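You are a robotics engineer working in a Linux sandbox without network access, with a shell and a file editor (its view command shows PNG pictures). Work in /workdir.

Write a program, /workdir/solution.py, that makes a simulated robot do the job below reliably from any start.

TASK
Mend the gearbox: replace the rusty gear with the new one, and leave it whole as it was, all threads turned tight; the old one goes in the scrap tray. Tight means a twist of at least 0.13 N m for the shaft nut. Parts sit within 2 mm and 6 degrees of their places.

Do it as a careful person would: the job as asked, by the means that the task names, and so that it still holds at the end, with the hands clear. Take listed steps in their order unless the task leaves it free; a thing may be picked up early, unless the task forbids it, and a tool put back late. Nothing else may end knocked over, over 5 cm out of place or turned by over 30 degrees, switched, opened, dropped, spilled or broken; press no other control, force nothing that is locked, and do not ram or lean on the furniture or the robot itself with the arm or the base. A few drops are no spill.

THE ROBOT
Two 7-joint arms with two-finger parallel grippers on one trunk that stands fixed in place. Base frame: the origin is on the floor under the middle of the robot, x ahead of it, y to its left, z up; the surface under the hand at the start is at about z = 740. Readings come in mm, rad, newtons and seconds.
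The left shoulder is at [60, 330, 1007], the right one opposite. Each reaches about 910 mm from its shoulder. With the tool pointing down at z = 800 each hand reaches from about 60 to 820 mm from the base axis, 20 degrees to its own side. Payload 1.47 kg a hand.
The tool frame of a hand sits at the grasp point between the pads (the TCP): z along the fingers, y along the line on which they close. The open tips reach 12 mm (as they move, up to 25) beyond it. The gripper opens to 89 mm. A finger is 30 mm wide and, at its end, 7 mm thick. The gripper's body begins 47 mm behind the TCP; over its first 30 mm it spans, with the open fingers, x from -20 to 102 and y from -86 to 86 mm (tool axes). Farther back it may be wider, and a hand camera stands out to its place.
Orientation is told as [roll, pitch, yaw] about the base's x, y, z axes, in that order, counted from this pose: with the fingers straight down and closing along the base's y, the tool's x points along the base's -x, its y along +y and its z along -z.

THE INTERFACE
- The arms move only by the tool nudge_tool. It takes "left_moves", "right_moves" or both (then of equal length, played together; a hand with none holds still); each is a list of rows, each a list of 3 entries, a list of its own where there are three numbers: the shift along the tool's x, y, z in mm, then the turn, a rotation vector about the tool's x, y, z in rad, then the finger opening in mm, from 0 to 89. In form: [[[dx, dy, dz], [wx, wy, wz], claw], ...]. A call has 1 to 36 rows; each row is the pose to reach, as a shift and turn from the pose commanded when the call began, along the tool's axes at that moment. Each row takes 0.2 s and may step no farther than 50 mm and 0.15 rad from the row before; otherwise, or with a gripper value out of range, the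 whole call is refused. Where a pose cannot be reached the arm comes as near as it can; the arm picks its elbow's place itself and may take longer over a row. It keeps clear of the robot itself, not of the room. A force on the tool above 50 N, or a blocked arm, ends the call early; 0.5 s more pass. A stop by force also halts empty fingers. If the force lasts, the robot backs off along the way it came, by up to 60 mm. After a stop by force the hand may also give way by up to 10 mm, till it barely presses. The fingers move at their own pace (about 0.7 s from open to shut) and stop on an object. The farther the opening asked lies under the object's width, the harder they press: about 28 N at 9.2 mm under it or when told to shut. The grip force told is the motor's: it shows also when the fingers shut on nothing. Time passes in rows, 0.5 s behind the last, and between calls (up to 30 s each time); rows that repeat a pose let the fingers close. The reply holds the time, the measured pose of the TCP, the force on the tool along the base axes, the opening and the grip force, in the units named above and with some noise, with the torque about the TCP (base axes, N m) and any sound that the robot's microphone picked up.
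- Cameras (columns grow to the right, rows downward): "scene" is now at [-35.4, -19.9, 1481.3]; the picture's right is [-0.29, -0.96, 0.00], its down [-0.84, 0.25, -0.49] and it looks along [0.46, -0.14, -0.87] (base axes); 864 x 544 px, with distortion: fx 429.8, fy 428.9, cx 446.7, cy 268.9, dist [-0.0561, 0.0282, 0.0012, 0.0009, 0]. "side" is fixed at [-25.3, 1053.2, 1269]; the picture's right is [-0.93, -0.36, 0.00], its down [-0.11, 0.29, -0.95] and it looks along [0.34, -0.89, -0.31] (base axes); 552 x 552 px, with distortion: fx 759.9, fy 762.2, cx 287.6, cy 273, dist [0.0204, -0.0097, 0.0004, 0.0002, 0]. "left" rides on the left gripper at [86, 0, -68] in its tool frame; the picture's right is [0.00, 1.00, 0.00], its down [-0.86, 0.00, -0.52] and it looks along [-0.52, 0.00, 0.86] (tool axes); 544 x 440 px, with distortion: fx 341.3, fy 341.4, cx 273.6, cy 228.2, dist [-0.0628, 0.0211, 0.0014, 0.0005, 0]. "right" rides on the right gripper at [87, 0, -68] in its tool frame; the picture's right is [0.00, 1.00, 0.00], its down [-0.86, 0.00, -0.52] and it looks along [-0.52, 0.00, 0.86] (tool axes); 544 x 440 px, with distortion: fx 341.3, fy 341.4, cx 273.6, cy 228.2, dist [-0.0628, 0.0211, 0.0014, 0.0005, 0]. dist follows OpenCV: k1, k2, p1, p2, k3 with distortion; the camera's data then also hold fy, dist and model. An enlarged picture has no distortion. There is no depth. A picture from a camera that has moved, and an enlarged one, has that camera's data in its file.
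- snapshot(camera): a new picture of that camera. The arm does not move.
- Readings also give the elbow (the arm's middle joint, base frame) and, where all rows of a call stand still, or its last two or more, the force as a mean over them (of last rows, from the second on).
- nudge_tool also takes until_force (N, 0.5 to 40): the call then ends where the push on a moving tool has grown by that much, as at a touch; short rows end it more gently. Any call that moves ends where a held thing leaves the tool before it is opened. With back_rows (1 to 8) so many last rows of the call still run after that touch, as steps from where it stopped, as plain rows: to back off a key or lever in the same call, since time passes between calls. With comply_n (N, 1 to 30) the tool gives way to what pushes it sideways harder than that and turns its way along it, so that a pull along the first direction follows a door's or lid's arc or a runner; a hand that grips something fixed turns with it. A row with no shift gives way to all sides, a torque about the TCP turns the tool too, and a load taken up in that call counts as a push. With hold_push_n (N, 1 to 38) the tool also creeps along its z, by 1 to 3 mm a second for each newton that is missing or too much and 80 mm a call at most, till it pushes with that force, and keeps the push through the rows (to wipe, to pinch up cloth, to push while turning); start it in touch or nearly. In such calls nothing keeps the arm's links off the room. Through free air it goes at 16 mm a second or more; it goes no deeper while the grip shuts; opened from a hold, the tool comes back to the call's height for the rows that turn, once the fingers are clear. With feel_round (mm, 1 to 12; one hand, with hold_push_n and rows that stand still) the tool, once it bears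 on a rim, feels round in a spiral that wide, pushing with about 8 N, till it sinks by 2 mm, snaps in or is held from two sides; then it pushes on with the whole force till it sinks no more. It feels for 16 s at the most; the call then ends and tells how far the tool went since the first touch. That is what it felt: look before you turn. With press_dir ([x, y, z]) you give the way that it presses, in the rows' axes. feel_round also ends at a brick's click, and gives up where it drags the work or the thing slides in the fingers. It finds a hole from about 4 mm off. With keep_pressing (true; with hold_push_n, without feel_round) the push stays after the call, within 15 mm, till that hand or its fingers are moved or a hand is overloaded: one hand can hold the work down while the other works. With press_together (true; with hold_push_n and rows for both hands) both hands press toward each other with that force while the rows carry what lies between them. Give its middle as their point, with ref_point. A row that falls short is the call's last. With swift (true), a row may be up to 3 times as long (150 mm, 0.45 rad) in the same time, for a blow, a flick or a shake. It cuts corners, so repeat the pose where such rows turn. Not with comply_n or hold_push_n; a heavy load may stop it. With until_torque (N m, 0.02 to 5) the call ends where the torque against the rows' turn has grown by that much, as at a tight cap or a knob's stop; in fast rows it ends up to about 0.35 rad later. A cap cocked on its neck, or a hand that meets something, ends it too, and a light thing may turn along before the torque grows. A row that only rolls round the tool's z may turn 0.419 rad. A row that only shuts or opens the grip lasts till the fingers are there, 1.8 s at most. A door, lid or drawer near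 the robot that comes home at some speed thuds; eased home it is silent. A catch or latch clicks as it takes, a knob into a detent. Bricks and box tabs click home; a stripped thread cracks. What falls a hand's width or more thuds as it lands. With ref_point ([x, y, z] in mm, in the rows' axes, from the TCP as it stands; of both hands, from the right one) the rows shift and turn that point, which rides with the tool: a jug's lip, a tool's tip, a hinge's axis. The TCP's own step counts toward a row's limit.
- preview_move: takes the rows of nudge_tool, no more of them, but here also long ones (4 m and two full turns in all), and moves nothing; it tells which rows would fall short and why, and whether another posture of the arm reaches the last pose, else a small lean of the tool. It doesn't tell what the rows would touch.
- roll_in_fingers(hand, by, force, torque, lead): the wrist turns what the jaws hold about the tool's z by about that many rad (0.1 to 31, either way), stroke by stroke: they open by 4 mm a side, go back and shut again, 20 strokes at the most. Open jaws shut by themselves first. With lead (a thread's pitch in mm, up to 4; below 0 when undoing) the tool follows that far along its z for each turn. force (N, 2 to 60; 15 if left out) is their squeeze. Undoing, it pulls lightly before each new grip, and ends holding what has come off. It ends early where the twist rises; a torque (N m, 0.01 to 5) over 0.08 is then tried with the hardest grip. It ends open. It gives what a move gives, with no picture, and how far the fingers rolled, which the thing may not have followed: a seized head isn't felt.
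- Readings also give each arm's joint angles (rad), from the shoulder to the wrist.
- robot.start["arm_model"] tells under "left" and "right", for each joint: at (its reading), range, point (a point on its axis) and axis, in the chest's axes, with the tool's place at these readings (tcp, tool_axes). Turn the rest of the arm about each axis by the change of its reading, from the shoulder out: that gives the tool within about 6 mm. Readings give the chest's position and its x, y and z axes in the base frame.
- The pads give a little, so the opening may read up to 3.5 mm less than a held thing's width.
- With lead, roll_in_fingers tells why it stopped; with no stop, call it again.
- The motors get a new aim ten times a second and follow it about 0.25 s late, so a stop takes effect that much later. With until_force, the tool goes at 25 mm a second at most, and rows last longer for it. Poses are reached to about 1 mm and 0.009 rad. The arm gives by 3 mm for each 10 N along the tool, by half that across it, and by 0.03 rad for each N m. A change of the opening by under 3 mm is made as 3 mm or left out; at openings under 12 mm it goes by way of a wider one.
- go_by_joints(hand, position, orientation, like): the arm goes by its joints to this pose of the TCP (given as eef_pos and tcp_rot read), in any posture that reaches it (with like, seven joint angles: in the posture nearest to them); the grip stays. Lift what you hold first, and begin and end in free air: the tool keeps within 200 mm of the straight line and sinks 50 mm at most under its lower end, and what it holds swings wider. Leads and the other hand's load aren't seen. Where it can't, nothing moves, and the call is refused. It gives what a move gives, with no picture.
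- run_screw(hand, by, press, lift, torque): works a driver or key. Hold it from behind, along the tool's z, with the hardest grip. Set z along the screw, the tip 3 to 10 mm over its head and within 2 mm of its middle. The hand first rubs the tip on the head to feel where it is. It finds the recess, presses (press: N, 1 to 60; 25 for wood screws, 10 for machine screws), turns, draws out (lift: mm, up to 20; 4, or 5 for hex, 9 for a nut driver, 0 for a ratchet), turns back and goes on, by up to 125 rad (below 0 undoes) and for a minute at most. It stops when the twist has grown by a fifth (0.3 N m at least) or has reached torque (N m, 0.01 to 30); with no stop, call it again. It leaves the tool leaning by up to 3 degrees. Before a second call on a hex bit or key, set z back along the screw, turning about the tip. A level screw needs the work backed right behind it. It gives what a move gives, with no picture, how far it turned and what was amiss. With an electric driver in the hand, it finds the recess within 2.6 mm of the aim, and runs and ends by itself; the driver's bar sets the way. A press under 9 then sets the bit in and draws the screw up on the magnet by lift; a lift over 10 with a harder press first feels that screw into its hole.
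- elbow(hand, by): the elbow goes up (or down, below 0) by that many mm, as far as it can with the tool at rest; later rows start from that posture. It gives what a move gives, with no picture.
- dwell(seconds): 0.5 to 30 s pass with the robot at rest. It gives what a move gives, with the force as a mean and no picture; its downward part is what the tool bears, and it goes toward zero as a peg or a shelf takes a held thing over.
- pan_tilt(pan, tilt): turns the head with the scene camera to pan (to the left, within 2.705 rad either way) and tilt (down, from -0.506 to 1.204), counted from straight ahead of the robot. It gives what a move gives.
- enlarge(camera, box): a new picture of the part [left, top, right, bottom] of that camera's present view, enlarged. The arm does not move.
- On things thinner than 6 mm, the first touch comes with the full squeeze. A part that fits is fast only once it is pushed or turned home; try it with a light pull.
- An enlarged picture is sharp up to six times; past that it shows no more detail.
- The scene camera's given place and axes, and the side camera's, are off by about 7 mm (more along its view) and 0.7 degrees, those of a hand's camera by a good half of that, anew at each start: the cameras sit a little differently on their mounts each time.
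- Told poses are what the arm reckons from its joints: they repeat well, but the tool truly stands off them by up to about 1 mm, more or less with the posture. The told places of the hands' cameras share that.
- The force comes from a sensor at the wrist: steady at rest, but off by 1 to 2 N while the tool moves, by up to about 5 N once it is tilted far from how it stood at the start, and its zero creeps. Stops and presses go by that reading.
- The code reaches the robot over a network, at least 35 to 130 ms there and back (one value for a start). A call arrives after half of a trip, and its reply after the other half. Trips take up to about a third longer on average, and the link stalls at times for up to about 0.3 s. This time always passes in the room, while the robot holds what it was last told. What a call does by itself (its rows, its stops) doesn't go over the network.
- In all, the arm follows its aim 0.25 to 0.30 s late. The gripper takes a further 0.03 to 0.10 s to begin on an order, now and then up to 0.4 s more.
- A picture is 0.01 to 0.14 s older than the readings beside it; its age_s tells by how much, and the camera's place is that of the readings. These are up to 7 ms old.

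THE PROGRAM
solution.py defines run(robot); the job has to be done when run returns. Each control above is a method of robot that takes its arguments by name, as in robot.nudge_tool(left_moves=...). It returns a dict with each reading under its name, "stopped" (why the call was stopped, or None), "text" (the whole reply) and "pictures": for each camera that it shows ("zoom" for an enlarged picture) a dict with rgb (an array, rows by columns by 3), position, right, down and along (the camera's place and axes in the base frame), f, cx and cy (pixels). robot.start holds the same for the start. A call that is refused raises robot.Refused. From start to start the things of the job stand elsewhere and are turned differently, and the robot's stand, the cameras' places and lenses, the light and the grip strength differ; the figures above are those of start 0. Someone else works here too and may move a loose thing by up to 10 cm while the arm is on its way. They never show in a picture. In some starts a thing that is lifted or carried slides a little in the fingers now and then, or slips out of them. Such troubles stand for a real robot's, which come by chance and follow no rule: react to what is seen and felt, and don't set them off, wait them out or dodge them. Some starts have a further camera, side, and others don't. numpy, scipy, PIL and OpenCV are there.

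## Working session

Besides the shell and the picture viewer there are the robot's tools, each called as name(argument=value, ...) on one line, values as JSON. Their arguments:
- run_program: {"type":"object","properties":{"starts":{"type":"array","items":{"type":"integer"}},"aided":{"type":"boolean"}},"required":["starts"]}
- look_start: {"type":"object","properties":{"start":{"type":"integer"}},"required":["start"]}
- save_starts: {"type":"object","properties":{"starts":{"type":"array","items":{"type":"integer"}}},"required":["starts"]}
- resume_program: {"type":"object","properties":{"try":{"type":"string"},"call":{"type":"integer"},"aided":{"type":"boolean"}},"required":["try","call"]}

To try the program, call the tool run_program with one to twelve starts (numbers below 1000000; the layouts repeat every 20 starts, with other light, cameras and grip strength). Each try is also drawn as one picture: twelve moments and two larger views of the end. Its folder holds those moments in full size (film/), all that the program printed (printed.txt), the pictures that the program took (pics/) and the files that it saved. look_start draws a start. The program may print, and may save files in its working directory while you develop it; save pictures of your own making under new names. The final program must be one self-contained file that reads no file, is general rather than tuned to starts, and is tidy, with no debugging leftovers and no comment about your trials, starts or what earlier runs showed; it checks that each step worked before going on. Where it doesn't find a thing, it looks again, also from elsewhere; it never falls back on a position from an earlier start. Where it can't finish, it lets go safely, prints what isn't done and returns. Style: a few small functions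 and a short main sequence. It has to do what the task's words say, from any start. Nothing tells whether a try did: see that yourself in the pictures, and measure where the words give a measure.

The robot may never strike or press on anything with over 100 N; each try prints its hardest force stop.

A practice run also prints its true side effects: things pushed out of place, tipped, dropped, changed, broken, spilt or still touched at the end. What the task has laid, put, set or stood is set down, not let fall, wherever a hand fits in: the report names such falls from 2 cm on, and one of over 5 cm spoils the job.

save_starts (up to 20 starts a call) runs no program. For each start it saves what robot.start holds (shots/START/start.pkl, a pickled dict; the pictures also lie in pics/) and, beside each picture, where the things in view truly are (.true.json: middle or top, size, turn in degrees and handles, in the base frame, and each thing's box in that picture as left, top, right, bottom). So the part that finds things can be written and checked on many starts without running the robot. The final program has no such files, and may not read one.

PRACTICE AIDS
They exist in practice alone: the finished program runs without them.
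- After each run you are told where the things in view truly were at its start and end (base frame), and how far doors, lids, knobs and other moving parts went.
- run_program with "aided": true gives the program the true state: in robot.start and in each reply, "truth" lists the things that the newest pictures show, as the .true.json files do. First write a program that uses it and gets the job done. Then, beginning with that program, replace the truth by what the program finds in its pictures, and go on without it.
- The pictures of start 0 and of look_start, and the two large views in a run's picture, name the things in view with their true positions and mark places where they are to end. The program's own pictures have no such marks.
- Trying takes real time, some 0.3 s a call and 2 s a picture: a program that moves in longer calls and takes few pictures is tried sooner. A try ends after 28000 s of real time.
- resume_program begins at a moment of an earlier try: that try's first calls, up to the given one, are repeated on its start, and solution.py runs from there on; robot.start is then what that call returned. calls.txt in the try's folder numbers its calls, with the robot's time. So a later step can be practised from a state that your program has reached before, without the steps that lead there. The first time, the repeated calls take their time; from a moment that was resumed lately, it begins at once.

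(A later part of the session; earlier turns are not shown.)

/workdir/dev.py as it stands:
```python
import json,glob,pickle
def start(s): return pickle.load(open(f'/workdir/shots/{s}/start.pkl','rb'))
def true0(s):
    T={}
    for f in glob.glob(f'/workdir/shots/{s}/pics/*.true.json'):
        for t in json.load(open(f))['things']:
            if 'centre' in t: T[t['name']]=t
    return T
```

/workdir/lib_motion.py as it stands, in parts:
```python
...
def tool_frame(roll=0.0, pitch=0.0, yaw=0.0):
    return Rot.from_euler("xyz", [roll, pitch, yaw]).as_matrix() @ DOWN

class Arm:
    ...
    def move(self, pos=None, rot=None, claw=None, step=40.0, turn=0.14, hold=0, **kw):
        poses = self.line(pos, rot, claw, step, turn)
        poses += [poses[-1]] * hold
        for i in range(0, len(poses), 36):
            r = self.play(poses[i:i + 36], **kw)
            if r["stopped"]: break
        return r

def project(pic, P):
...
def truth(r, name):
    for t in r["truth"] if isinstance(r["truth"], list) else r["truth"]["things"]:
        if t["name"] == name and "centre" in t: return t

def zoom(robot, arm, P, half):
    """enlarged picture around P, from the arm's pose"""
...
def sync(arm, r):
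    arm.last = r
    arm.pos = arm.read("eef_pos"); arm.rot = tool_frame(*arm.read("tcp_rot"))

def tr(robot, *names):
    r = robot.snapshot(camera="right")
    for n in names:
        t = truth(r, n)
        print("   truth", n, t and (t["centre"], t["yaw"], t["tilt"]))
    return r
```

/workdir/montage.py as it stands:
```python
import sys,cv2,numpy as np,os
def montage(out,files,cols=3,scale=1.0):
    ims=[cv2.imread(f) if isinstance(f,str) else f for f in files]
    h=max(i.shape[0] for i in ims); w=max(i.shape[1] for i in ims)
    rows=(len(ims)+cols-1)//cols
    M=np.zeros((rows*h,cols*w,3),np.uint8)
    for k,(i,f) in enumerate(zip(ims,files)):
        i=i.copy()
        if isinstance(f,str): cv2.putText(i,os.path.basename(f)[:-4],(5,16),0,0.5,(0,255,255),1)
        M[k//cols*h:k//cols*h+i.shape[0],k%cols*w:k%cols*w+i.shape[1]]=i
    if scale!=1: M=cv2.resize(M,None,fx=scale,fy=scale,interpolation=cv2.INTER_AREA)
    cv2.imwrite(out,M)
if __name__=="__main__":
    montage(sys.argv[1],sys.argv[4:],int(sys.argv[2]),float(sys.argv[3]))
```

View /workdir/mine/m.png

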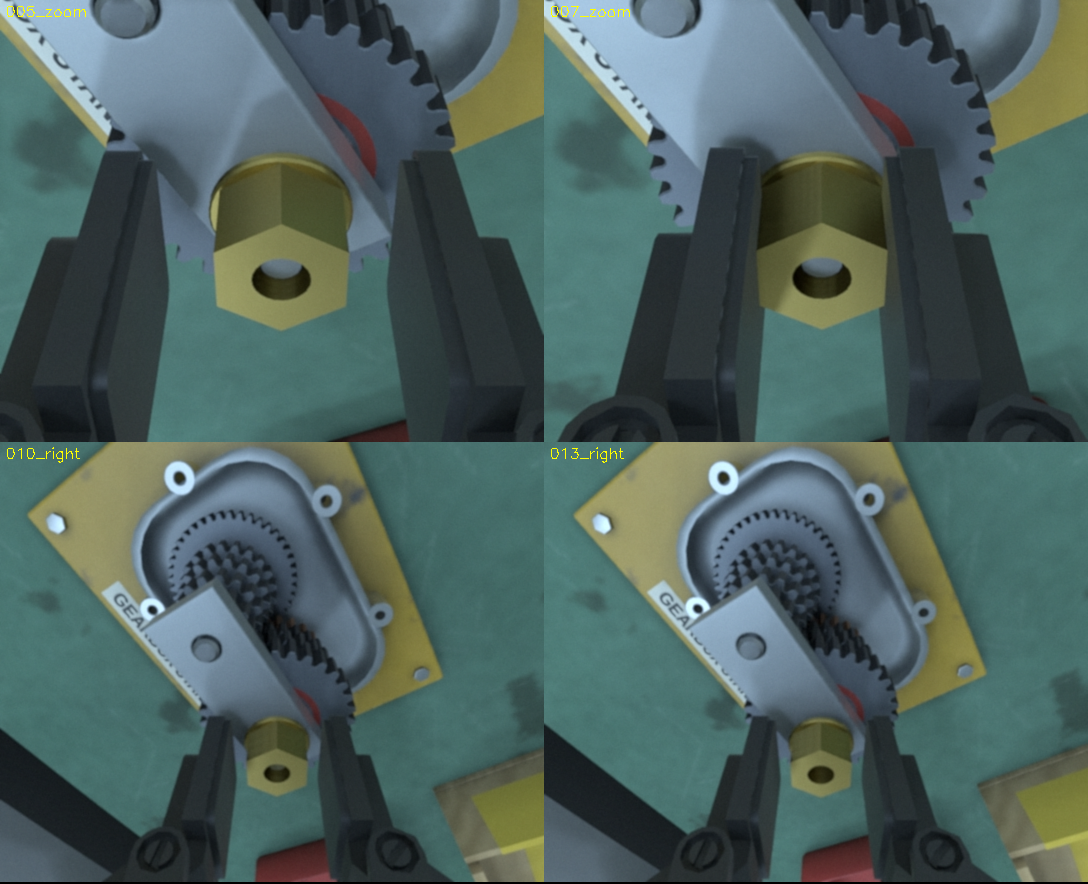

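```bash
cd /workdir; ls shots | head -30; ls shots/0/pics shots/5/pics; python3 -c "
from dev import *
for s in range(20): print(s, list(true0(s))[:12])" | head -8
```

```text
0
1
10
11
12
13
14
15
16
17
18
19
2
3
4
5
6
7
8
9
shots/0/pics:
000_left.json
000_left.png
000_left.true.json
000_right.json
000_right.png
000_right.true.json
000_scene.json
000_scene.png
000_scene.true.json
000_side.json
000_side.png
000_side.true.json

shots/5/pics:
000_left.json
000_left.png
000_left.true.json
000_right.json
000_right.png
000_right.true.json
000_scene.json
000_scene.png
000_scene.true.json
000_side.json
000_side.png
000_side.true.json
0 ['new gear', 'blue-ringed gear', 'yellow-ringed gear', 'red-ringed gear', 'bridge plate', 'shaft nut', 'rusty gear', 'scrap tray', 'gearbox case', 'spare gear board', 'yellow wiping cloth']
1 ['new gear', 'blue-ringed gear', 'yellow-ringed gear', 'red-ringed gear', 'bridge plate', 'shaft nut', 'rusty gear', 'scrap tray', 'gearbox case', 'spare gear board']
2 ['new gear', 'blue-ringed gear', 'yellow-ringed gear', 'red-ringed gear', 'bridge plate', 'shaft nut', 'rusty gear', 'scrap tray', 'spare gear board', 'gearbox case']
3 ['new gear', 'blue-ringed gear', 'yellow-ringed gear', 'red-ringed gear', 'bridge plate', 'shaft nut', 'rusty gear', 'spare gear board', 'gearbox case', 'scrap tray', 'yellow wiping cloth']
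4 ['new gear', 'blue-ringed gear', 'yellow-ringed gear', 'red-ringed gear', 'bridge plate', 'shaft nut', 'rusty gear', 'gearbox case', 'spare gear board', 'scrap tray']
5 ['new gear', 'blue-ringed gear', 'yellow-ringed gear', 'red-ringed gear', 'bridge plate', 'shaft nut', 'rusty gear', 'spare gear board', 'gearbox case', 'scrap tray', 'yellow wiping cloth']
6 ['new gear', 'blue-ringed gear', 'yellow-ringed gear', 'red-ringed gear', 'bridge plate', 'shaft nut', 'rusty gear', 'gearbox case', 'scrap tray', 'spare gear board']
7 ['new gear', 'blue-ringed gear', 'yellow-ringed gear', 'red-ringed gear', 'bridge plate', 'shaft nut', 'rusty gear', 'scrap tray', 'spare gear board']
```

```bash
cd /workdir; python3 -c "
from lib_motion import *
from dev import *
from montage import montage
ims=[]
for s in [0,5,7,9,15,17]:
    d=start(s); g=true0(s)['bridge plate']['centre']
    X,Y=np.meshgrid(g[0]+np.arange(350,-350,-2.),g[1]+np.arange(550,-550,-2.),indexing='ij')
    uv=project(d['pictures']['scene'],np.stack([X,Y,X*0+740],-1)).astype(np.float32)
    im=cv2.remap(d['pictures']['scene']['rgb'][:,:,::-1],uv,None,cv2.INTER_LINEAR)
    for k in range(25,350,50): im[k,::4]=255
    for k in range(25,550,50): im[::4,k]=255
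    ims.append(im)
montage('mine/m.png',ims,3)
for s in range(0,20,3):
    d=start(s); p=d['pictures']['right']; R=tool_frame(*d['right_tcp_rot'])
    print(s,p['rgb'].shape,p['f'],p['cx'],p['cy'],(R.T@(p['position']-d['right_eef_pos'])).round(1),(R.T@p['along']).round(3),(R.T@p['right']).round(3),d['pictures']['scene']['rgb'].shape,d['pictures']['scene']['f'],d['right_joint angles'])
print([start(s)['right_joint angles'][6] for s in range(20)],[start(s)['left_joint angles'][6] for s in range(20)])
"
```

```text
0 (440, 544, 3) 341.3 273.6 228.2 [ 85.9  -1.  -68. ] [-0.518 -0.001  0.856] [-0.     1.     0.001] (544, 864, 3) 429.8 [1.251, -0.843, -0.679, 2.183, -0.49, 1.665, -2.433]
3 (440, 544, 3) 341.3 273.6 228.2 [ 85.6  -0.3 -67.7] [-0.517  0.001  0.856] [ 0.001  1.    -0.001] (544, 864, 3) 464.8 [1.119, -0.583, -0.627, 2.131, -0.33, 1.504, -2.545]
6 (440, 544, 3) 341.3 273.6 228.2 [ 86.2  -0.5 -67.6] [-0.516 -0.     0.856] [0. 1. 0.] (544, 864, 3) 385.8 [0.759, -0.237, -0.089, 1.911, -0.021, 1.466, -2.468]
9 (440, 544, 3) 341.3 273.6 228.2 [ 87.2   0.5 -67.8] [-0.517 -0.001  0.856] [0.    1.    0.001] (544, 864, 3) 380.6 [1.145, -0.4, -0.642, 2.1, -0.239, 1.375, -2.552]
12 (440, 544, 3) 341.3 273.6 228.2 [ 86.8  -1.4 -67.9] [-0.516 -0.001  0.856] [-0.  1.  0.] (544, 864, 3) 423.2 [1.484, -0.775, -0.768, 2.014, -0.515, 1.719, -2.344]
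15 (440, 544, 3) 341.3 273.6 228.2 [ 85.6   0.8 -67.9] [-0.517  0.001  0.856] [-0.001  1.    -0.001] (544, 864, 3) 420.9 [-1.084, -0.408, 0.38, 1.902, 0.148, 1.62, 2.417]
18 (440, 544, 3) 341.3 273.6 228.2 [ 86.5  -0.9 -67.8] [-0.517  0.     0.856] [ 0.  1. -0.] (544, 864, 3) 449.4 [0.761, -0.232, -0.086, 1.99, -0.021, 1.382, -2.461]
[-2.433, -2.433, -2.459, -2.545, -2.429, -2.45, -2.468, -2.478, -2.532, -2.552, 2.702, -2.428, -2.344, -2.41, -2.412, 2.417, -2.423, 2.644, -2.461, -2.412] [-2.492, -2.375, -2.464, -2.616, -2.471, -2.726, -2.271, -2.515, -2.36, -2.454, -2.473, -2.3, -2.478, -2.436, -2.524, -2.274, -2.485, -2.332, -2.47, -2.51]
```

View /workdir/mine/m.png

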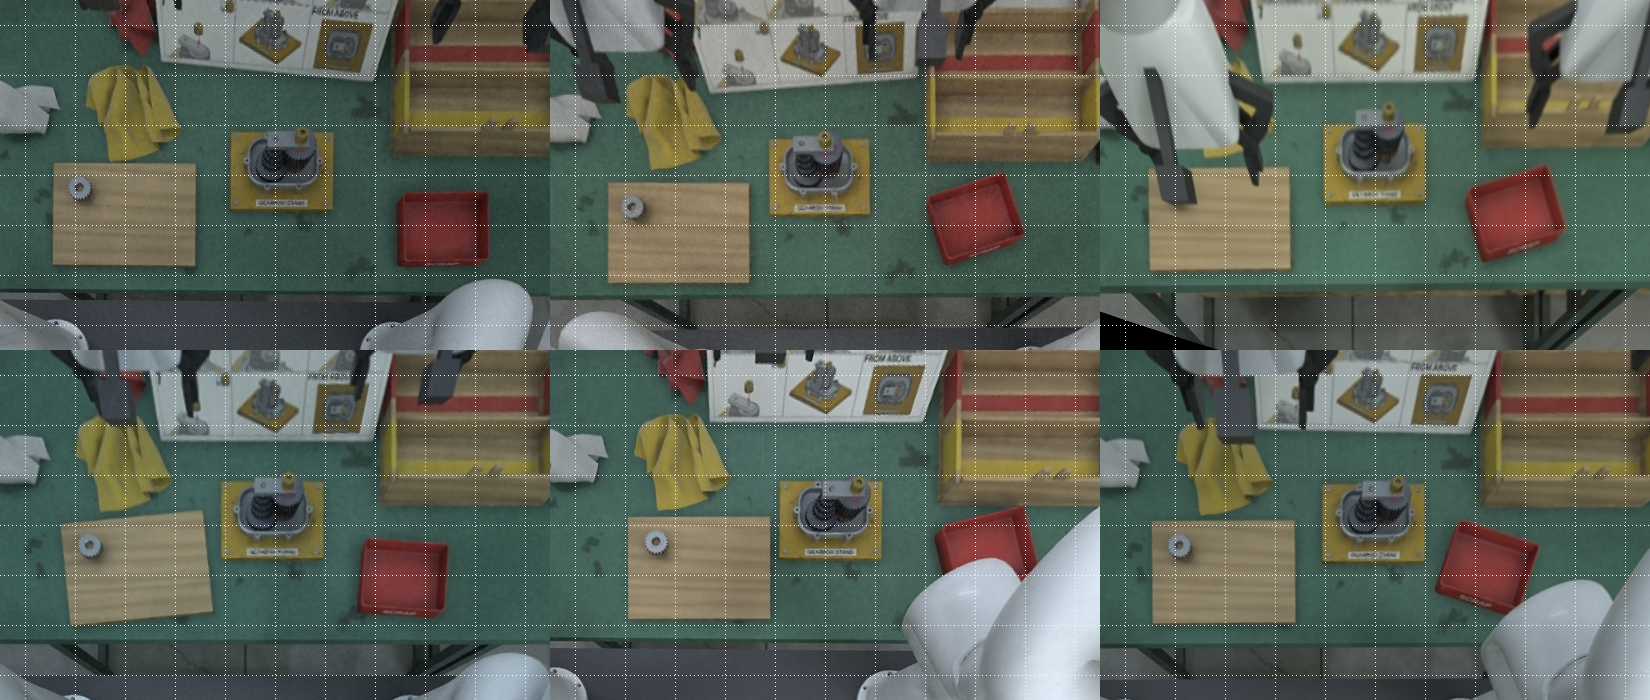

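```bash
cd /workdir; cat >> lib_motion.py <<'EOF'

def tip(w):
    return math.sqrt(55.0 ** 2 - (w / 2 - 9.0) ** 2) - 30.0

def go(A, *a, **k):
    r = A.move(*a, **k); sync(A, r); return r

def b(r, tag="", side="right"):
    print(tag, "t%.1f" % r["time"], *[f"{k}{r[side + '_' + n]}".replace(" ", "") for k, n in zip("p r F T o g".split(), ["eef_pos", "tcp_rot", "wrist_force", "ft_torque", "opening", "grasp_force"])], r["stopped"] or "")

def rel(A, rows, **kw):
    r = A.robot.nudge_tool(**{A.side + "_moves": [[[0, 0, z], [0, 0, a], c] for z, a, c in rows]}, **kw)
    sync(A, r); A.claw = rows[-1][2]
    return r
EOF
cat lib_motion.py > solution.py; cat >> solution.py <<'EOF'

def run(robot):
    L, R = Arm(robot, "left"), Arm(robot, "right")
    nut = np.array(truth(robot.start, "shaft nut")["centre"])
    new = np.array(truth(robot.start, "new gear")["centre"])
    S = np.array([nut[0], nut[1], 740.0])
    go(L, [350, 400, 1100], tool_frame(0,0,0.8))
    for yaw, back, up in [(-90, 50, 210), (-180, 30, 170), (-270, 50, 210), (-300, 0, 170)]:
        Y = tool_frame(0, 0, math.radians(yaw))
        p = S + [0, 10 if back else 0, up] - Y[:, 0] * back
        r = robot.go_by_joints(hand="right", position=p.tolist(), orientation=[0, 0, math.remainder(math.radians(yaw), 2 * math.pi)], like=[0.6, -0.2, 0, 2.1, 0, 1.2, -2.6 - math.radians(yaw)])
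        sync(R, r); b(r, "view"); print(r["right_joint angles"])
        b(robot.dwell(seconds=0.5))
        zoom(robot, R, S + [0, 15, 101], 50)
    b(go(R, S + [0, 0, 150], Y, claw=30))
    b(go(R, S + [0, 0, 129], Y, step=15))
    b(rel(R, [(0, 0, 8)] * 2), "grip")
    A = math.radians(300)
    b(rel(R, [(0, -0.05, 8)]), "loosen")
    b(rel(R, [(0, -0.05, 8)]), "loosen")
    for k in range(10):
        if k == 0:
            rows = [(-1.04 * i / 13, -(A - 0.1) * i / 13, 8) for i in range(1, 14)] + [(-2.6, -(A - 0.1), 8)]
        else:
            rows = [(1.56, 0, 8), (1.56, 0, 30)] + [(1.56, A * i / 13, 30) for i in range(1, 14)] + [(1.56, A, 30), (1.56, A, 8)] + [(1.56 - 1.04 * i / 13, A - A * i / 13, 8) for i in range(1, 14)] + [(-1.04, 0, 8)]
        try:
            r = rel(R, rows)
        except robot.Refused as e:
            print(e); r = rel(R, rows, swift=True)
        b(r, f"stroke{k}")
        if k > 4 and abs(r["right_wrist_force"][2]) < 1.5: break
    Y = tool_frame(0, 0, -math.pi / 2)
    b(go(R, S + [0, 0, 155], step=5, until_force=6), "lift")
    zoom(robot, R, R.pos - [0, 0, 15], 35)
    def park(name, w, spot, gap):
        P = S + [spot[0], spot[1], 0]
        b(go(R, P + [0, 0, R.pos[2] - 740], Y), "over")
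        go(R, P + [0, 0, tip(w) + gap + 5], Y)
        b(go(R, P + [0, 0, tip(w) + gap - 4], Y, step=2, until_force=3), "touch")
        rel(R, [(0, 0, w + 14), (-30, 0, w + 14)])
        go(R, P + [0, -50, 90], Y)
        zoom(robot, R, P + [0, 0, 10], 45)
        tr(robot, name)
        go(R, P + [0, 0, 160], Y)
    park("shaft nut", 20, (-125, -80), 3)
    for name, w, dy, z, spot in [("bridge plate", 26, 21, 92, (-125, 0)), ("red-ringed gear", 58, 0, 79, (-190, -70)), ("yellow-ringed gear", 53, 0, 66, (-190, 10)), ("blue-ringed gear", 48, 0, 53, (-190, 80)), ("rusty gear", 43, 0, 40, (-120, 100))]:
        C = S + [0, dy, 0]
        go(R, C + [0, -50, 165], Y, claw=w + 14)
        zoom(robot, R, C + [0, 0, z + 13], 45)
        go(R, C + [0, 0, 150], Y)
        b(go(R, C + [0, 0, z + tip(w) + 2], Y, step=20), name)
        b(rel(R, [(0, 0, w - 12)] * 2), "grip")
        zoom(robot, R, R.pos - [0, 0, 12], 38)
        r = go(R, C + [0, 0, 113 + tip(w) + 2 + 12], Y, step=5, until_force=12); b(r, "lift")
        zoom(robot, R, R.pos - [0, 0, 12], 38)
        tr(robot, name)
        if r["stopped"]: return
        park(name, w, spot, 2)
    go(R, S + [0, -50, 165], Y)
    zoom(robot, R, S + [0, 15, 100], 40)
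    go(R, S + [-40, 15, 160], tool_frame(0, -0.3, 0))
    go(R, S + [-60, 15, 118], tool_frame(0, -0.7, 0))
    zoom(robot, R, S + [0, 15, 80], 50)
    robot.snapshot(camera="scene")
EOF
```

```text
(no output)
```

run_program(starts=[4], aided=true)

```text
start 4: the program ran to its end; ended at 141 s after 96 calls; force stops 0; side effects: none; picture: runs/006_start4/film.png
truly, at the start (base frame, mm): new gear middle [430.0, 295.0, 767.0], turned -90.0 degrees; blue-ringed gear middle [465.0, -81.0, 799.0], turned -90.0 degrees; yellow-ringed gear middle [465.0, -81.0, 812.0], turned -90.0 degrees; red-ringed gear middle [465.0, -81.0, 825.0], turned -90.0 degrees; bridge plate middle [465.0, -60.0, 836.0], turned -90.0 degrees; shaft nut middle [465.0, -81.0, 848.0], turned -90.0 degrees; rusty gear middle [465.0, -81.0, 786.0], turned -90.0 degrees; scrap tray top [377.0, -370.0, 744.0], turned -93.0 degrees; gearbox case middle [465.0, -60.0, 796.0], turned -90.0 degrees; spare gear board middle [390.0, 215.0, 753.0], turned -90.0 degrees; scrap tray middle [377.0, -370.0, 757.0], turned -93.0 degrees
truly, at the end (base frame, mm): new gear middle [430.0, 295.0, 767.0], turned -90.0 degrees; blue-ringed gear middle [465.0, -81.0, 800.0], turned -90.0 degrees; yellow-ringed gear middle [275.0, -71.0, 746.0], turned -90.0 degrees; red-ringed gear middle [275.0, -151.0, 746.0], turned -90.0 degrees; bridge plate middle [340.0, -81.0, 744.0], turned -90.0 degrees; shaft nut middle [340.0, -160.0, 747.0], turned 60.0 degrees; rusty gear middle [465.0, -81.0, 787.0], turned -90.0 degrees; scrap tray top [377.0, -370.0, 744.0], turned -93.0 degrees; gearbox case middle [465.0, -60.0, 796.0], turned -90.0 degrees; gearbox leaflet middle [749.0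, -33.0, 873.0], turned -89.0 degrees; scrap tray middle [377.0, -370.0, 757.0], turned -93.0 degrees; spare gear board middle [390.0, 215.0, 753.0], turned -90.0 degrees; yellow wiping cloth middle [594.0, 241.0, 756.0], its own corners [[554.0, 280.0, 741.0], [640.0, 248.0, 741.0], [536.0, 184.0, 767.0], [487.0, 280.0, 740.0]], 32% lying open; white wiping cloth middle [578.0, 471.0, 763.0], its own corners [[592.0, 380.0, 741.0], [604.0, 465.0, 741.0], [585.0, 555.0, 741.0], [575.0, 398.0, 749.0]], 18% lying open; cloth tote middle [700.0, -435.0, 786.0], turned -90.0 degrees
,0.002,-1.569] F[0.0,1.0,-0.4] T[-0.15,-0.01,0.0] o25.9 g23.8 
touch t98.3 p[339.9,-80.8,767.5] r[0.002,0.004,-1.569] F[0.1,0.3,0.6] T[-0.04,0.01,-0.01] o25.9 g23.9 stopped in row 5 (right hand): the force on the tool changed by as much as was asked; the commanded pose now lies on the row's line, as far along as the tool got
   truth bridge plate ([340.0, -81.0, 744.0], -90.0, 0)
red-ringed gear t105.2 p[464.6,-81.3,841.6] r[-0.004,0.002,-1.566] F[-0.1,0.3,0.5] T[-0.06,-0.03,0.0] o72.0 g0.0 
grip t106.6 p[464.6,-81.2,841.8] r[-0.002,0.002,-1.566] F[-0.1,0.3,0.2] T[-0.06,-0.05,0.0] o58.0 g24.0 
lift t109.2 p[465.2,-80.8,888.8] r[-0.004,0.002,-1.566] F[-0.1,0.8,-2.3] T[-0.13,-0.01,0.0] o58.0 g23.3 
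   truth red-ringed gear ([465.0, -81.0, 872.0], -90.0, 0)
over t111.2 p[274.6,-150.2,887.2] r[0.002,0.002,-1.573] F[0.2,0.5,-1.8] T[-0.07,0.01,0.0] o58.0 g23.8 
touch t114.0 p[275.3,-151.1,762.7] r[0.003,0.002,-1.573] F[-0.3,0.3,0.0] T[-0.12,-0.02,0.0] o58.0 g24.1 stopped in row 6 (right hand): the force on the tool changed by as much as was asked; the commanded pose now lies on the row's line, as far along as the tool got
   truth red-ringed gear ([275.0, -151.0, 746.0], -90.0, 0)
yellow-ringed gear t121.5 p[465.8,-81.3,829.5] r[-0.002,0.002,-1.567] F[0.4,0.6,-0.1] T[-0.09,0.05,-0.01] o66.2 g0.2 
grip t122.8 p[464.7,-81.7,829.2] r[0.0,0.002,-1.567] F[1.2,0.1,-0.2] T[-0.09,0.03,-0.01] o52.9 g23.5 
lift t125.8 p[465.9,-80.7,889.3] r[-0.002,0.002,-1.567] F[0.1,0.6,-1.7] T[-0.11,0.01,-0.01] o52.9 g23.4 
   truth yellow-ringed gear ([466.0, -80.0, 873.0], -90.0, 0)
over t127.7 p[274.0,-70.7,889.4] r[0.003,-0.005,-1.576] F[0.4,0.2,-1.7] T[-0.05,0.05,0.0] o52.9 g24.2 
touch t130.6 p[275.1,-71.0,763.2] r[0.004,0.001,-1.574] F[-0.1,0.5,0.3] T[-0.12,0.03,-0.01] o52.9 g23.6 stopped in row 5 (right hand): the force on the tool changed by as much as was asked; the commanded pose now lies on the row's line, as far along as the tool got
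   truth yellow-ringed gear ([275.0, -71.0, 746.0], -90.0, 0)
blue-ringed gear t138.5 p[466.2,-81.5,817.3] r[-0.002,-0.002,-1.573] F[-0.1,0.5,0.2] T[-0.08,-0.03,0.0] o61.6 g0.0 
grip t139.6 p[465.5,-81.4,817.9] r[-0.003,-0.002,-1.573] F[-1.2,1.0,1.4] T[-0.06,0.06,-0.02] o47.9 g23.5 
lift t141.1 p[465.9,-81.3,843.2] r[-0.002,-0.002,-1.573] F[0.1,0.4,0.3] T[-0.07,-0.01,0.0] o35.6 g0.1 stopped in row 6 (right hand): the held thing left the tool; the commanded pose is now the measured one
   truth blue-ringed gear ([465.0, -81.0, 800.0], -90.0, 0)
```

```bash
cd /workdir; d=$(ls -d runs/* | tail -1); head -c 6000 $d/printed.txt
```

```text
view t4.5 p[465.6,-121.4,949.9] r[-0.003,-0.002,-1.574] F[0.1,-0.2,0.0] T[0.03,0.01,0.0] o88.9 g0.1 
[0.494, -0.023, -0.019, 2.117, -0.002, 1.052, -1.091]
 t5.5 p[465.1,-121.0,950.1] r[-0.002,-0.002,-1.572] F[0.4,0.1,0.2] T[-0.01,0.05,0.0] o88.9 g0.0 
view t8.2 p[435.0,-70.7,909.4] r[0.002,-0.004,-3.14] F[0.1,-0.1,-0.1] T[0.01,0.01,-0.01] o88.9 g0.2 
[0.541, 0.024, 0.065, 2.185, -0.002, 0.935, 0.604]
 t9.2 p[435.2,-70.8,909.8] r[0.002,-0.002,-3.138] F[0.0,-0.2,-0.2] T[0.03,0.0,-0.01] o88.9 g0.1 
view t11.9 p[465.0,-21.0,950.5] r[0.0,-0.002,1.573] F[0.2,0.2,-0.2] T[-0.03,0.03,-0.01] o88.9 g0.0 
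[0.611, 0.145, 0.042, 1.913, -0.005, 1.082, 2.225]
 t12.9 p[465.0,-21.1,949.6] r[0.0,-0.002,1.573] F[0.2,-0.1,-0.1] T[0.02,0.03,-0.01] o88.9 g0.1 
view t14.2 p[464.7,-80.8,910.3] r[0.004,0.0,1.047] F[0.1,0.1,-0.2] T[-0.02,0.0,-0.01] o88.9 g0.1 
[0.764, 0.086, -0.218, 2.112, 0.026, 0.949, 2.625]
 t15.2 p[464.6,-80.8,910.2] r[0.004,0.002,1.051] F[-0.2,0.0,0.3] T[-0.01,-0.03,0.0] o88.9 g0.0 
 t16.6 p[464.8,-81.0,889.7] r[-0.007,-0.002,1.053] F[0.2,0.3,0.2] T[-0.04,0.04,0.0] o29.5 g0.0 
 t17.5 p[465.1,-81.4,868.9] r[0.001,0.003,1.042] F[0.0,0.1,-0.1] T[0.0,-0.01,0.0] o29.5 g0.0 
grip t18.7 p[464.9,-81.4,869.0] r[0.001,0.003,1.042] F[-0.6,0.1,0.1] T[0.02,-0.01,0.01] o18.7 g23.9 
loosen t19.4 p[465.0,-81.4,869.0] r[0.002,0.004,1.087] F[-2.9,-0.4,0.9] T[0.04,-0.07,-0.09] o18.7 g23.9 
loosen t20.2 p[465.0,-81.4,869.1] r[0.002,0.003,1.138] F[-0.7,0.3,0.2] T[0.0,-0.03,-0.06] o18.7 g24.1 
stroke0 t23.6 p[464.7,-81.1,869.9] r[0.0,0.002,-0.002] F[-2.1,0.4,-3.9] T[0.09,-0.07,0.02] o18.7 g23.7 
stroke1 t31.0 p[465.0,-81.1,870.9] r[0.0,0.0,-0.007] F[1.9,0.9,-4.5] T[0.02,-0.01,0.02] o18.7 g22.5 
stroke2 t39.0 p[464.9,-81.1,872.0] r[0.0,0.0,-0.007] F[1.7,0.6,-4.7] T[0.03,-0.04,0.01] o18.7 g22.7 
stroke3 t46.4 p[465.1,-81.2,873.2] r[-0.002,0.004,-0.007] F[0.9,0.8,-2.4] T[0.0,-0.02,-0.01] o18.7 g22.2 
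stroke4 t53.9 p[465.4,-81.0,874.3] r[-0.002,0.0,-0.005] F[1.1,0.8,-1.9] T[-0.01,0.0,0.02] o18.7 g22.7 
stroke5 t61.4 p[464.8,-81.0,874.9] r[-0.003,0.003,-0.005] F[-2.0,1.4,-3.9] T[-0.05,-0.07,-0.02] o18.7 g22.6 
stroke6 t69.1 p[465.4,-81.3,876.1] r[0.0,0.0,-0.007] F[0.7,0.9,-1.8] T[-0.05,-0.02,-0.02] o18.7 g22.6 
stroke7 t76.6 p[465.3,-80.8,878.9] r[-0.003,-0.002,-0.007] F[-0.1,0.3,-0.3] T[-0.05,-0.01,-0.02] o18.7 g22.9 
lift t78.1 p[465.4,-81.5,895.2] r[-0.002,0.005,-0.009] F[0.4,0.0,-0.4] T[0.0,0.06,-0.02] o18.7 g22.5 
over t81.3 p[340.3,-161.4,894.6] r[-0.004,0.0,-1.569] F[0.6,0.6,-0.5] T[-0.07,0.06,-0.01] o18.7 g23.2 
touch t84.0 p[340.5,-160.5,771.0] r[0.003,0.002,-1.566] F[0.0,0.4,1.4] T[-0.09,0.01,-0.01] o18.7 g22.6 stopped in row 4 (right hand): the force on the tool changed by as much as was asked; the commanded pose now lies on the row's line, as far along as the tool got
   truth shaft nut ([340.0, -160.0, 747.0], 60.0, 0)
bridge plate t90.8 p[465.1,-59.9,859.6] r[-0.005,0.0,-1.574] F[0.5,0.7,0.2] T[-0.11,0.06,0.0] o40.3 g0.0 
grip t92.0 p[464.9,-59.9,859.5] r[-0.005,0.0,-1.573] F[0.3,0.3,0.3] T[-0.06,0.04,0.0] o25.9 g24.0 
lift t94.0 p[464.8,-60.3,891.3] r[-0.002,0.002,-1.569] F[0.2,0.5,-0.3] T[-0.09,0.03,-0.01] o25.9 g23.2 
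   truth bridge plate ([465.0, -60.0, 869.0], -90.0, 0)
over t95.6 p[340.1,-81.1,890.9] r[0.002,0.002,-1.569] F[0.0,1.0,-0.4] T[-0.15,-0.01,0.0] o25.9 g23.8 
touch t98.3 p[339.9,-80.8,767.5] r[0.002,0.004,-1.569] F[0.1,0.3,0.6] T[-0.04,0.01,-0.01] o25.9 g23.9 stopped in row 5 (right hand): the force on the tool changed by as much as was asked; the commanded pose now lies on the row's line, as far along as the tool got
   truth bridge plate ([340.0, -81.0, 744.0], -90.0, 0)
red-ringed gear t105.2 p[464.6,-81.3,841.6] r[-0.004,0.002,-1.566] F[-0.1,0.3,0.5] T[-0.06,-0.03,0.0] o72.0 g0.0 
grip t106.6 p[464.6,-81.2,841.8] r[-0.002,0.002,-1.566] F[-0.1,0.3,0.2] T[-0.06,-0.05,0.0] o58.0 g24.0 
lift t109.2 p[465.2,-80.8,888.8] r[-0.004,0.002,-1.566] F[-0.1,0.8,-2.3] T[-0.13,-0.01,0.0] o58.0 g23.3 
   truth red-ringed gear ([465.0, -81.0, 872.0], -90.0, 0)
over t111.2 p[274.6,-150.2,887.2] r[0.002,0.002,-1.573] F[0.2,0.5,-1.8] T[-0.07,0.01,0.0] o58.0 g23.8 
touch t114.0 p[275.3,-151.1,762.7] r[0.003,0.002,-1.573] F[-0.3,0.3,0.0] T[-0.12,-0.02,0.0] o58.0 g24.1 stopped in row 6 (right hand): the force on the tool changed by as much as was asked; the commanded pose now lies on the row's line, as far along as the tool got
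   truth red-ringed gear ([275.0, -151.0, 746.0], -90.0, 0)
yellow-ringed gear t121.5 p[465.8,-81.3,829.5] r[-0.002,0.002,-1.567] F[0.4,0.6,-0.1] T[-0.09,0.05,-0.01] o66.2 g0.2 
grip t122.8 p[464.7,-81.7,829.2] r[0.0,0.002,-1.567] F[1.2,0.1,-0.2] T[-0.09,0.03,-0.01] o52.9 g23.5 
lift t125.8 p[465.9,-80.7,889.3] r[-0.002,0.002,-1.567] F[0.1,0.6,-1.7] T[-0.11,0.01,-0.01] o52.9 g23.4 
   truth yellow-ringed gear ([466.0, -80.0, 873.0], -90.0, 0)
over t127.7 p[274.0,-70.7,889.4] r[0.003,-0.005,-1.576] F[0.4,0.2,-1.7] T[-0.05,0.05,0.0] o52.9 g24.2 
touch t130.6 p[275.1,-71.0,763.2] r[0.004,0.001,-1.574] F[-0.1,0.5,0.3] T[-0.12,0.03,-0.01] o52.9 g23.6 stopped in row 5 (right hand): the force on the tool changed by as much as was asked; the commanded pose now lies on the row's line, as far along as the tool got
   truth yellow-ringed gear ([275.0, -71.0, 746.0], -90.0, 0)
blue-ringed gear t138.5 p[466.2,-81.5,817.3] r[-0.002,-0.002,-1.573] F[-0.1,0.5,0.2] T[-0.08,-0.03,0.0] o61.6 g0.0 
grip t139.6 p[465.5,-81.4,817.9] r[-0.003,-0.002,-1.573] F[-1.2,1.0,1.4] T[-0.06,0.06,-0.02] o47.9 g23.5 
lift t141.1 p[465.9,-81.3,843.2] r[-0.002,-0.002,-1.573] F[0.1,0.4,0.3] T[-0.07,-0.01,0.0] o35.6 g0.1 stopped in row 6 (right hand): the held thing left the tool; the commanded pose is now the measured one
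   truth blue-ringed gear ([465.0, -81.0, 800.0], -90.0, 0)
```

```bash
cd /workdir; d=$(ls -d runs/* | tail -1); python3 montage.py mine/m.jpg 5 0.66 $d/pics/*zoom.png
```

```text
(no output)
```

View /workdir/mine/m.jpg

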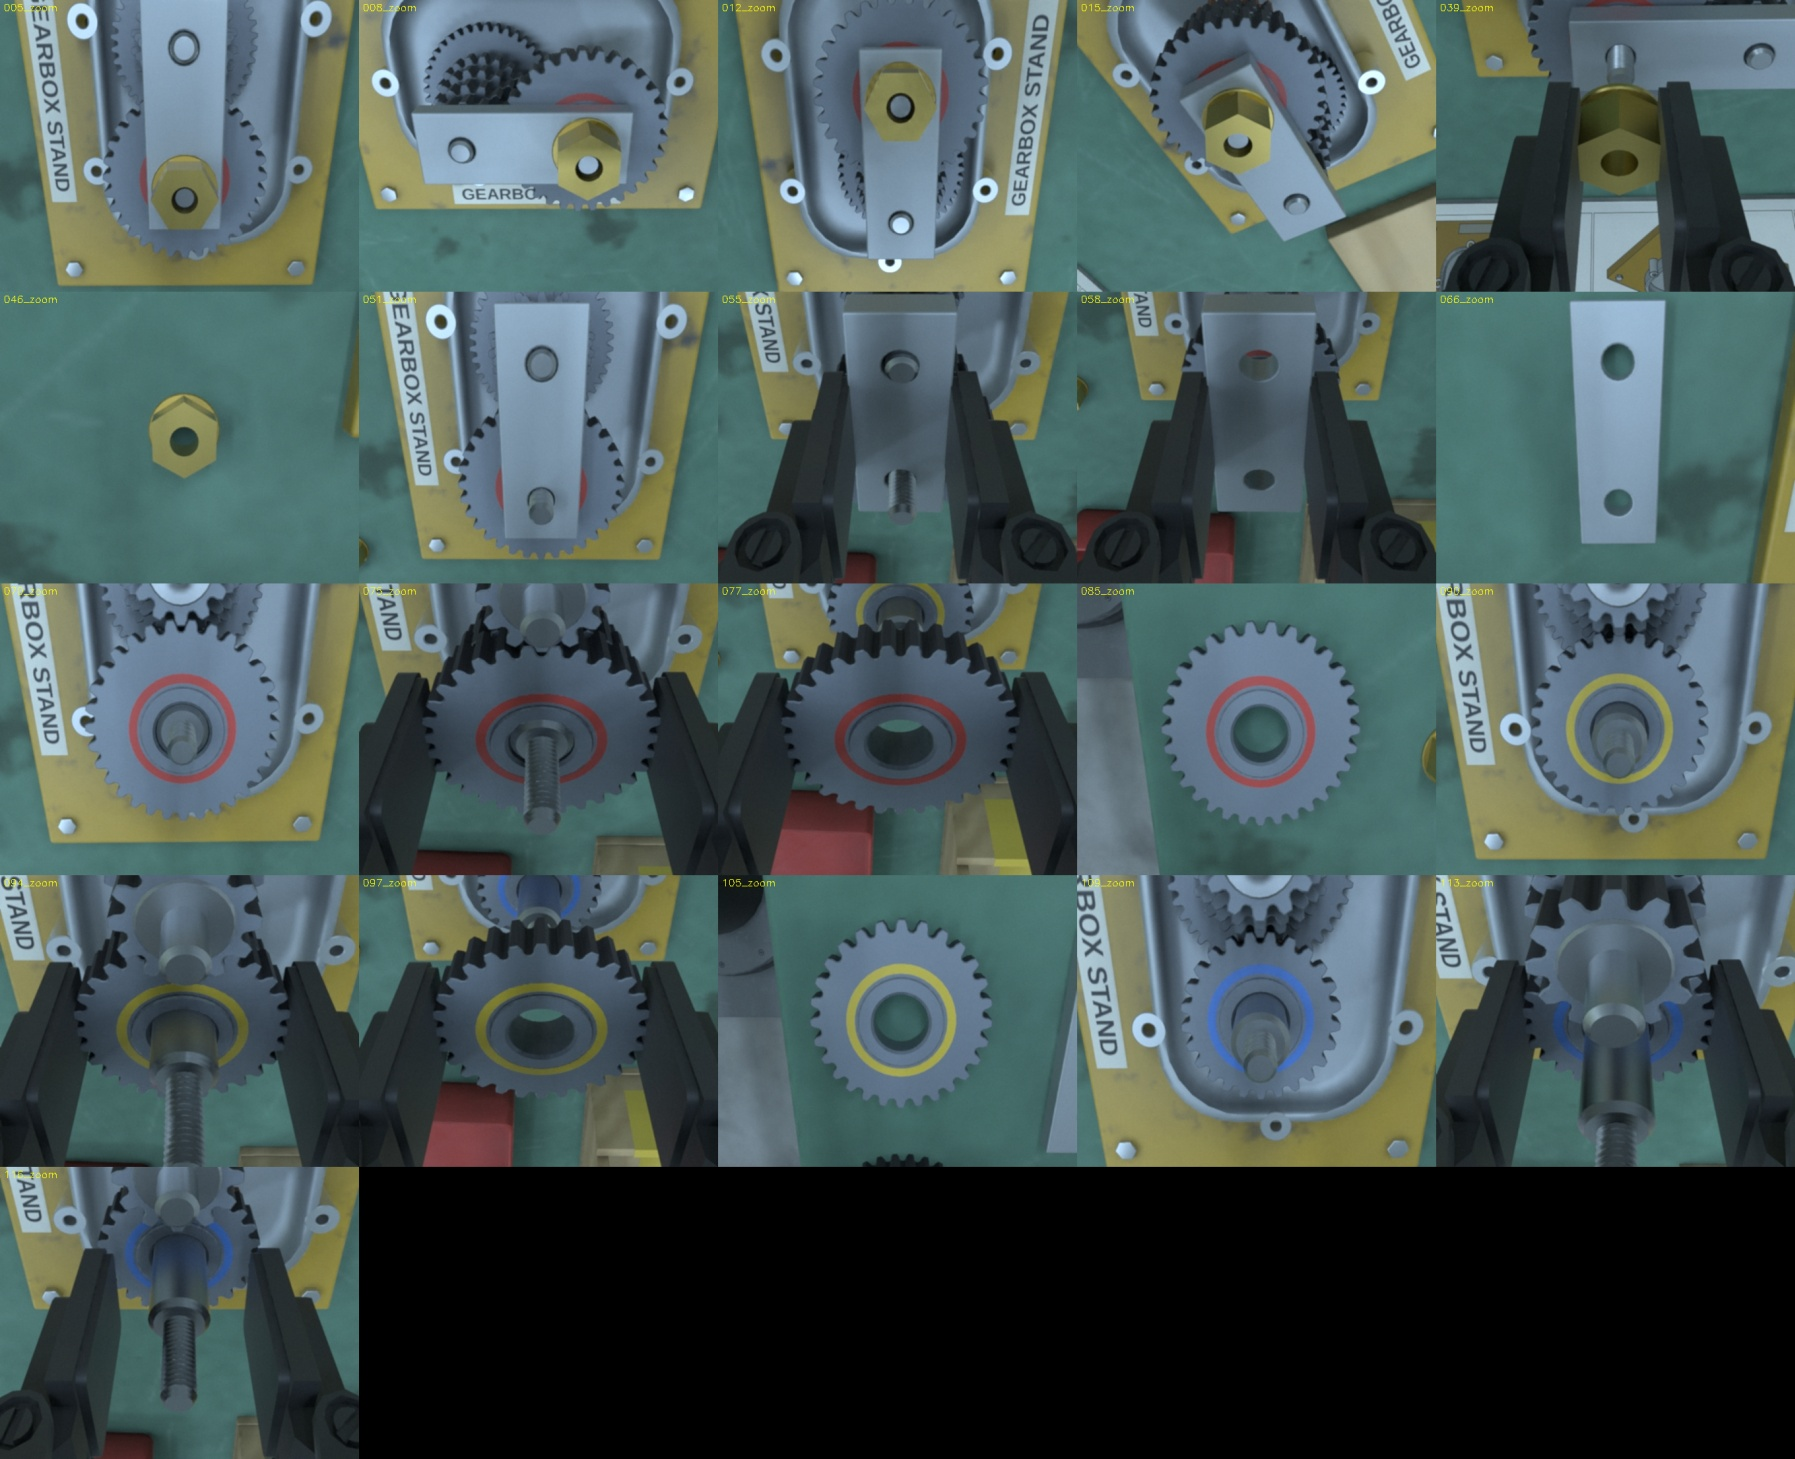

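```bash
cd /workdir; sed -i 's/r\["stopped"\] or "")$/(r["stopped"] or "")[27:60])/' lib_motion.py; cat lib_motion.py > solution.py; cat >> solution.py <<'EOF'

def fine(R, p, Y, tag=""):
    for k in range(3):
        r = go(R, p, Y)
        e = R.pos - p
        print("   fine", tag, e.round(1), Rot.from_matrix(R.rot @ Y.T).as_rotvec().round(3))
        if np.abs(e[:2]).max() < 0.25: break

def run(robot):
    robot.start["pictures"]["right"] = robot.snapshot(camera="right")["pictures"]["right"]
    robot.start.update({k: v for k, v in robot.dwell(seconds=0.5).items() if k != "pictures"})
    L, R = Arm(robot, "left"), Arm(robot, "right")
    S = np.array([465, -81, 740.0])
    Y = tool_frame(0, 0, -math.pi / 2)
    def park(name, w, spot, gap):
        P = S + [spot[0], spot[1], 0]
        go(R, P + [0, 0, R.pos[2] - 740], Y)
        go(R, P + [0, 0, tip(w) + gap + 5], Y)
        b(go(R, P + [0, 0, tip(w) + gap - 4], Y, step=2, until_force=3), "touch")
        rel(R, [(0, 0, w + 14), (-30, 0, w + 14)])
        go(R, P + [0, -50, 90], Y)
        zoom(robot, R, P + [0, 0, 10], 45)
        go(R, P + [0, 0, 160], Y)
    for name, w, dy, z, spot in [("blue-ringed gear", 48, 0, 53, (-190, 80)), ("rusty gear", 43, 0, 40, None)]:
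        C = S + [0, dy, 0]
        if spot is None:
            go(R, C + [0, -70, 150], Y, claw=w + 14)
            zoom(robot, R, C + [0, 15, z + 13], 45)
        go(R, C + [0, 0, 150], Y, claw=w + 14)
        go(R, C + [0, 0, z + tip(w) + 2], Y, step=20)
        fine(R, C + [0, 0, z + tip(w) + 2], Y)
        b(rel(R, [(0, 0, w - 12)] * 2), "grip")
        r = go(R, C + [0, 0, 113 + tip(w) + 2 + 12], Y, step=5, until_force=12); b(r, "lift")
        zoom(robot, R, R.pos - [0, 0, 12], 38)
        if r["stopped"]: return
        if spot: park(name, w, spot, 2)
    h = tip(43) + 2
    for dx, dy, da in [(0, 0, 0), (0, 0, 8.2), (1.2, 0, 4), (0, -2.2, 0)]:
        Y2 = tool_frame(0, 0, -math.pi / 2 + math.radians(da))
        print("TEST", dx, dy, da)
        fine(R, S + [dx, dy, 96 + h], Y2)
        r = go(R, S + [dx, dy, 37 + h], Y2, step=4, until_force=7); b(r, "down")
        print("   bottom at", R.pos[2] - 740 - h)
        if da == 8.2:
            tr(robot, "rusty gear")
        if (dx, dy, da) == (0, 0, 0):
            b(rel(R, [(-1, 0.04 * k, 31) for k in range(1, 6)], until_torque=0.1), "twist")
            tr(robot, "rusty gear")
            go(R, R.pos, Y)
        r = go(R, [R.pos[0], R.pos[1], 740 + 96 + h], step=5, until_force=15); b(r, "up")
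EOF
```

```text
(no output)
```

resume_program(try="006_start4", call=96, aided=true)

```text
start 4: the program ran to its end; ended at 151 s after 9 calls; force stops 0; side effects: none; picture: runs/007_start4/film.png
truly, at the start (base frame, mm): new gear middle [430.0, 295.0, 767.0], turned -90.0 degrees; blue-ringed gear middle [465.0, -81.0, 799.0], turned -90.0 degrees; yellow-ringed gear middle [465.0, -81.0, 812.0], turned -90.0 degrees; red-ringed gear middle [465.0, -81.0, 825.0], turned -90.0 degrees; bridge plate middle [465.0, -60.0, 836.0], turned -90.0 degrees; shaft nut middle [465.0, -81.0, 848.0], turned -90.0 degrees; rusty gear middle [465.0, -81.0, 786.0], turned -90.0 degrees; scrap tray top [377.0, -370.0, 744.0], turned -93.0 degrees; gearbox case middle [465.0, -60.0, 796.0], turned -90.0 degrees; spare gear board middle [390.0, 215.0, 753.0], turned -90.0 degrees; scrap tray middle [377.0, -370.0, 757.0], turned -93.0 degrees
truly, at the end (base frame, mm): new gear middle [430.0, 295.0, 767.0], turned -90.0 degrees; blue-ringed gear middle [464.0, -82.0, 832.0], turned -89.0 degrees; yellow-ringed gear middle [275.0, -71.0, 746.0], turned -90.0 degrees; red-ringed gear middle [275.0, -151.0, 746.0], turned -90.0 degrees; bridge plate middle [340.0, -81.0, 744.0], turned -90.0 degrees; shaft nut middle [340.0, -160.0, 747.0], turned 60.0 degrees; rusty gear middle [465.0, -81.0, 787.0], turned -90.0 degrees; scrap tray top [377.0, -370.0, 744.0], turned -93.0 degrees; gearbox case middle [465.0, -60.0, 796.0], turned -90.0 degrees; gearbox leaflet middle [749.0, -33.0, 873.0], turned -89.0 degrees; scrap tray middle [377.0, -370.0, 757.0], turned -93.0 degrees; spare gear board middle [390.0, 215.0, 753.0], turned -90.0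 degrees; yellow wiping cloth middle [594.0, 241.0, 756.0], its own corners [[554.0, 280.0, 741.0], [640.0, 248.0, 741.0], [536.0, 184.0, 767.0], [487.0, 280.0, 740.0]], 32% lying open; white wiping cloth middle [578.0, 471.0, 763.0], its own corners [[592.0, 380.0, 741.0], [604.0, 465.0, 741.0], [585.0, 555.0, 741.0], [575.0, 398.0, 749.0]], 18% lying open; cloth tote middle [700.0, -435.0, 786.0], turned -90.0 degrees
   fine  [-0.3 -0.2  0.6] [0.    0.    0.007]
   fine  [-0.2 -0.2  0.7] [ 0.     0.    -0.002]
grip t147.5 p[464.7,-80.8,817.6] r[0.002,0.0,-1.573] F[0.1,0.4,-0.2] T[-0.05,-0.06,0.0] o47.9 g24.0 
lift t151.4 p[465.4,-81.2,890.3] r[0.002,0.0,-1.573] F[0.0,0.7,-0.1] T[-0.11,-0.01,0.0] o35.6 g0.1 nd): the held thing left the tool
```

```bash
cd /workdir; d=$(ls -d runs/* | tail -1); head -c 1600 $d/printed.txt;  python3 montage.py mine/m.jpg 3 1 $d/pics/*zoom.png $(ls $d/pics/*right.png | tail -2)
```

```text
   fine  [-0.3 -0.2  0.6] [0.    0.    0.007]
   fine  [-0.2 -0.2  0.7] [ 0.     0.    -0.002]
grip t147.5 p[464.7,-80.8,817.6] r[0.002,0.0,-1.573] F[0.1,0.4,-0.2] T[-0.05,-0.06,0.0] o47.9 g24.0 
lift t151.4 p[465.4,-81.2,890.3] r[0.002,0.0,-1.573] F[0.0,0.7,-0.1] T[-0.11,-0.01,0.0] o35.6 g0.1 nd): the held thing left the tool
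```

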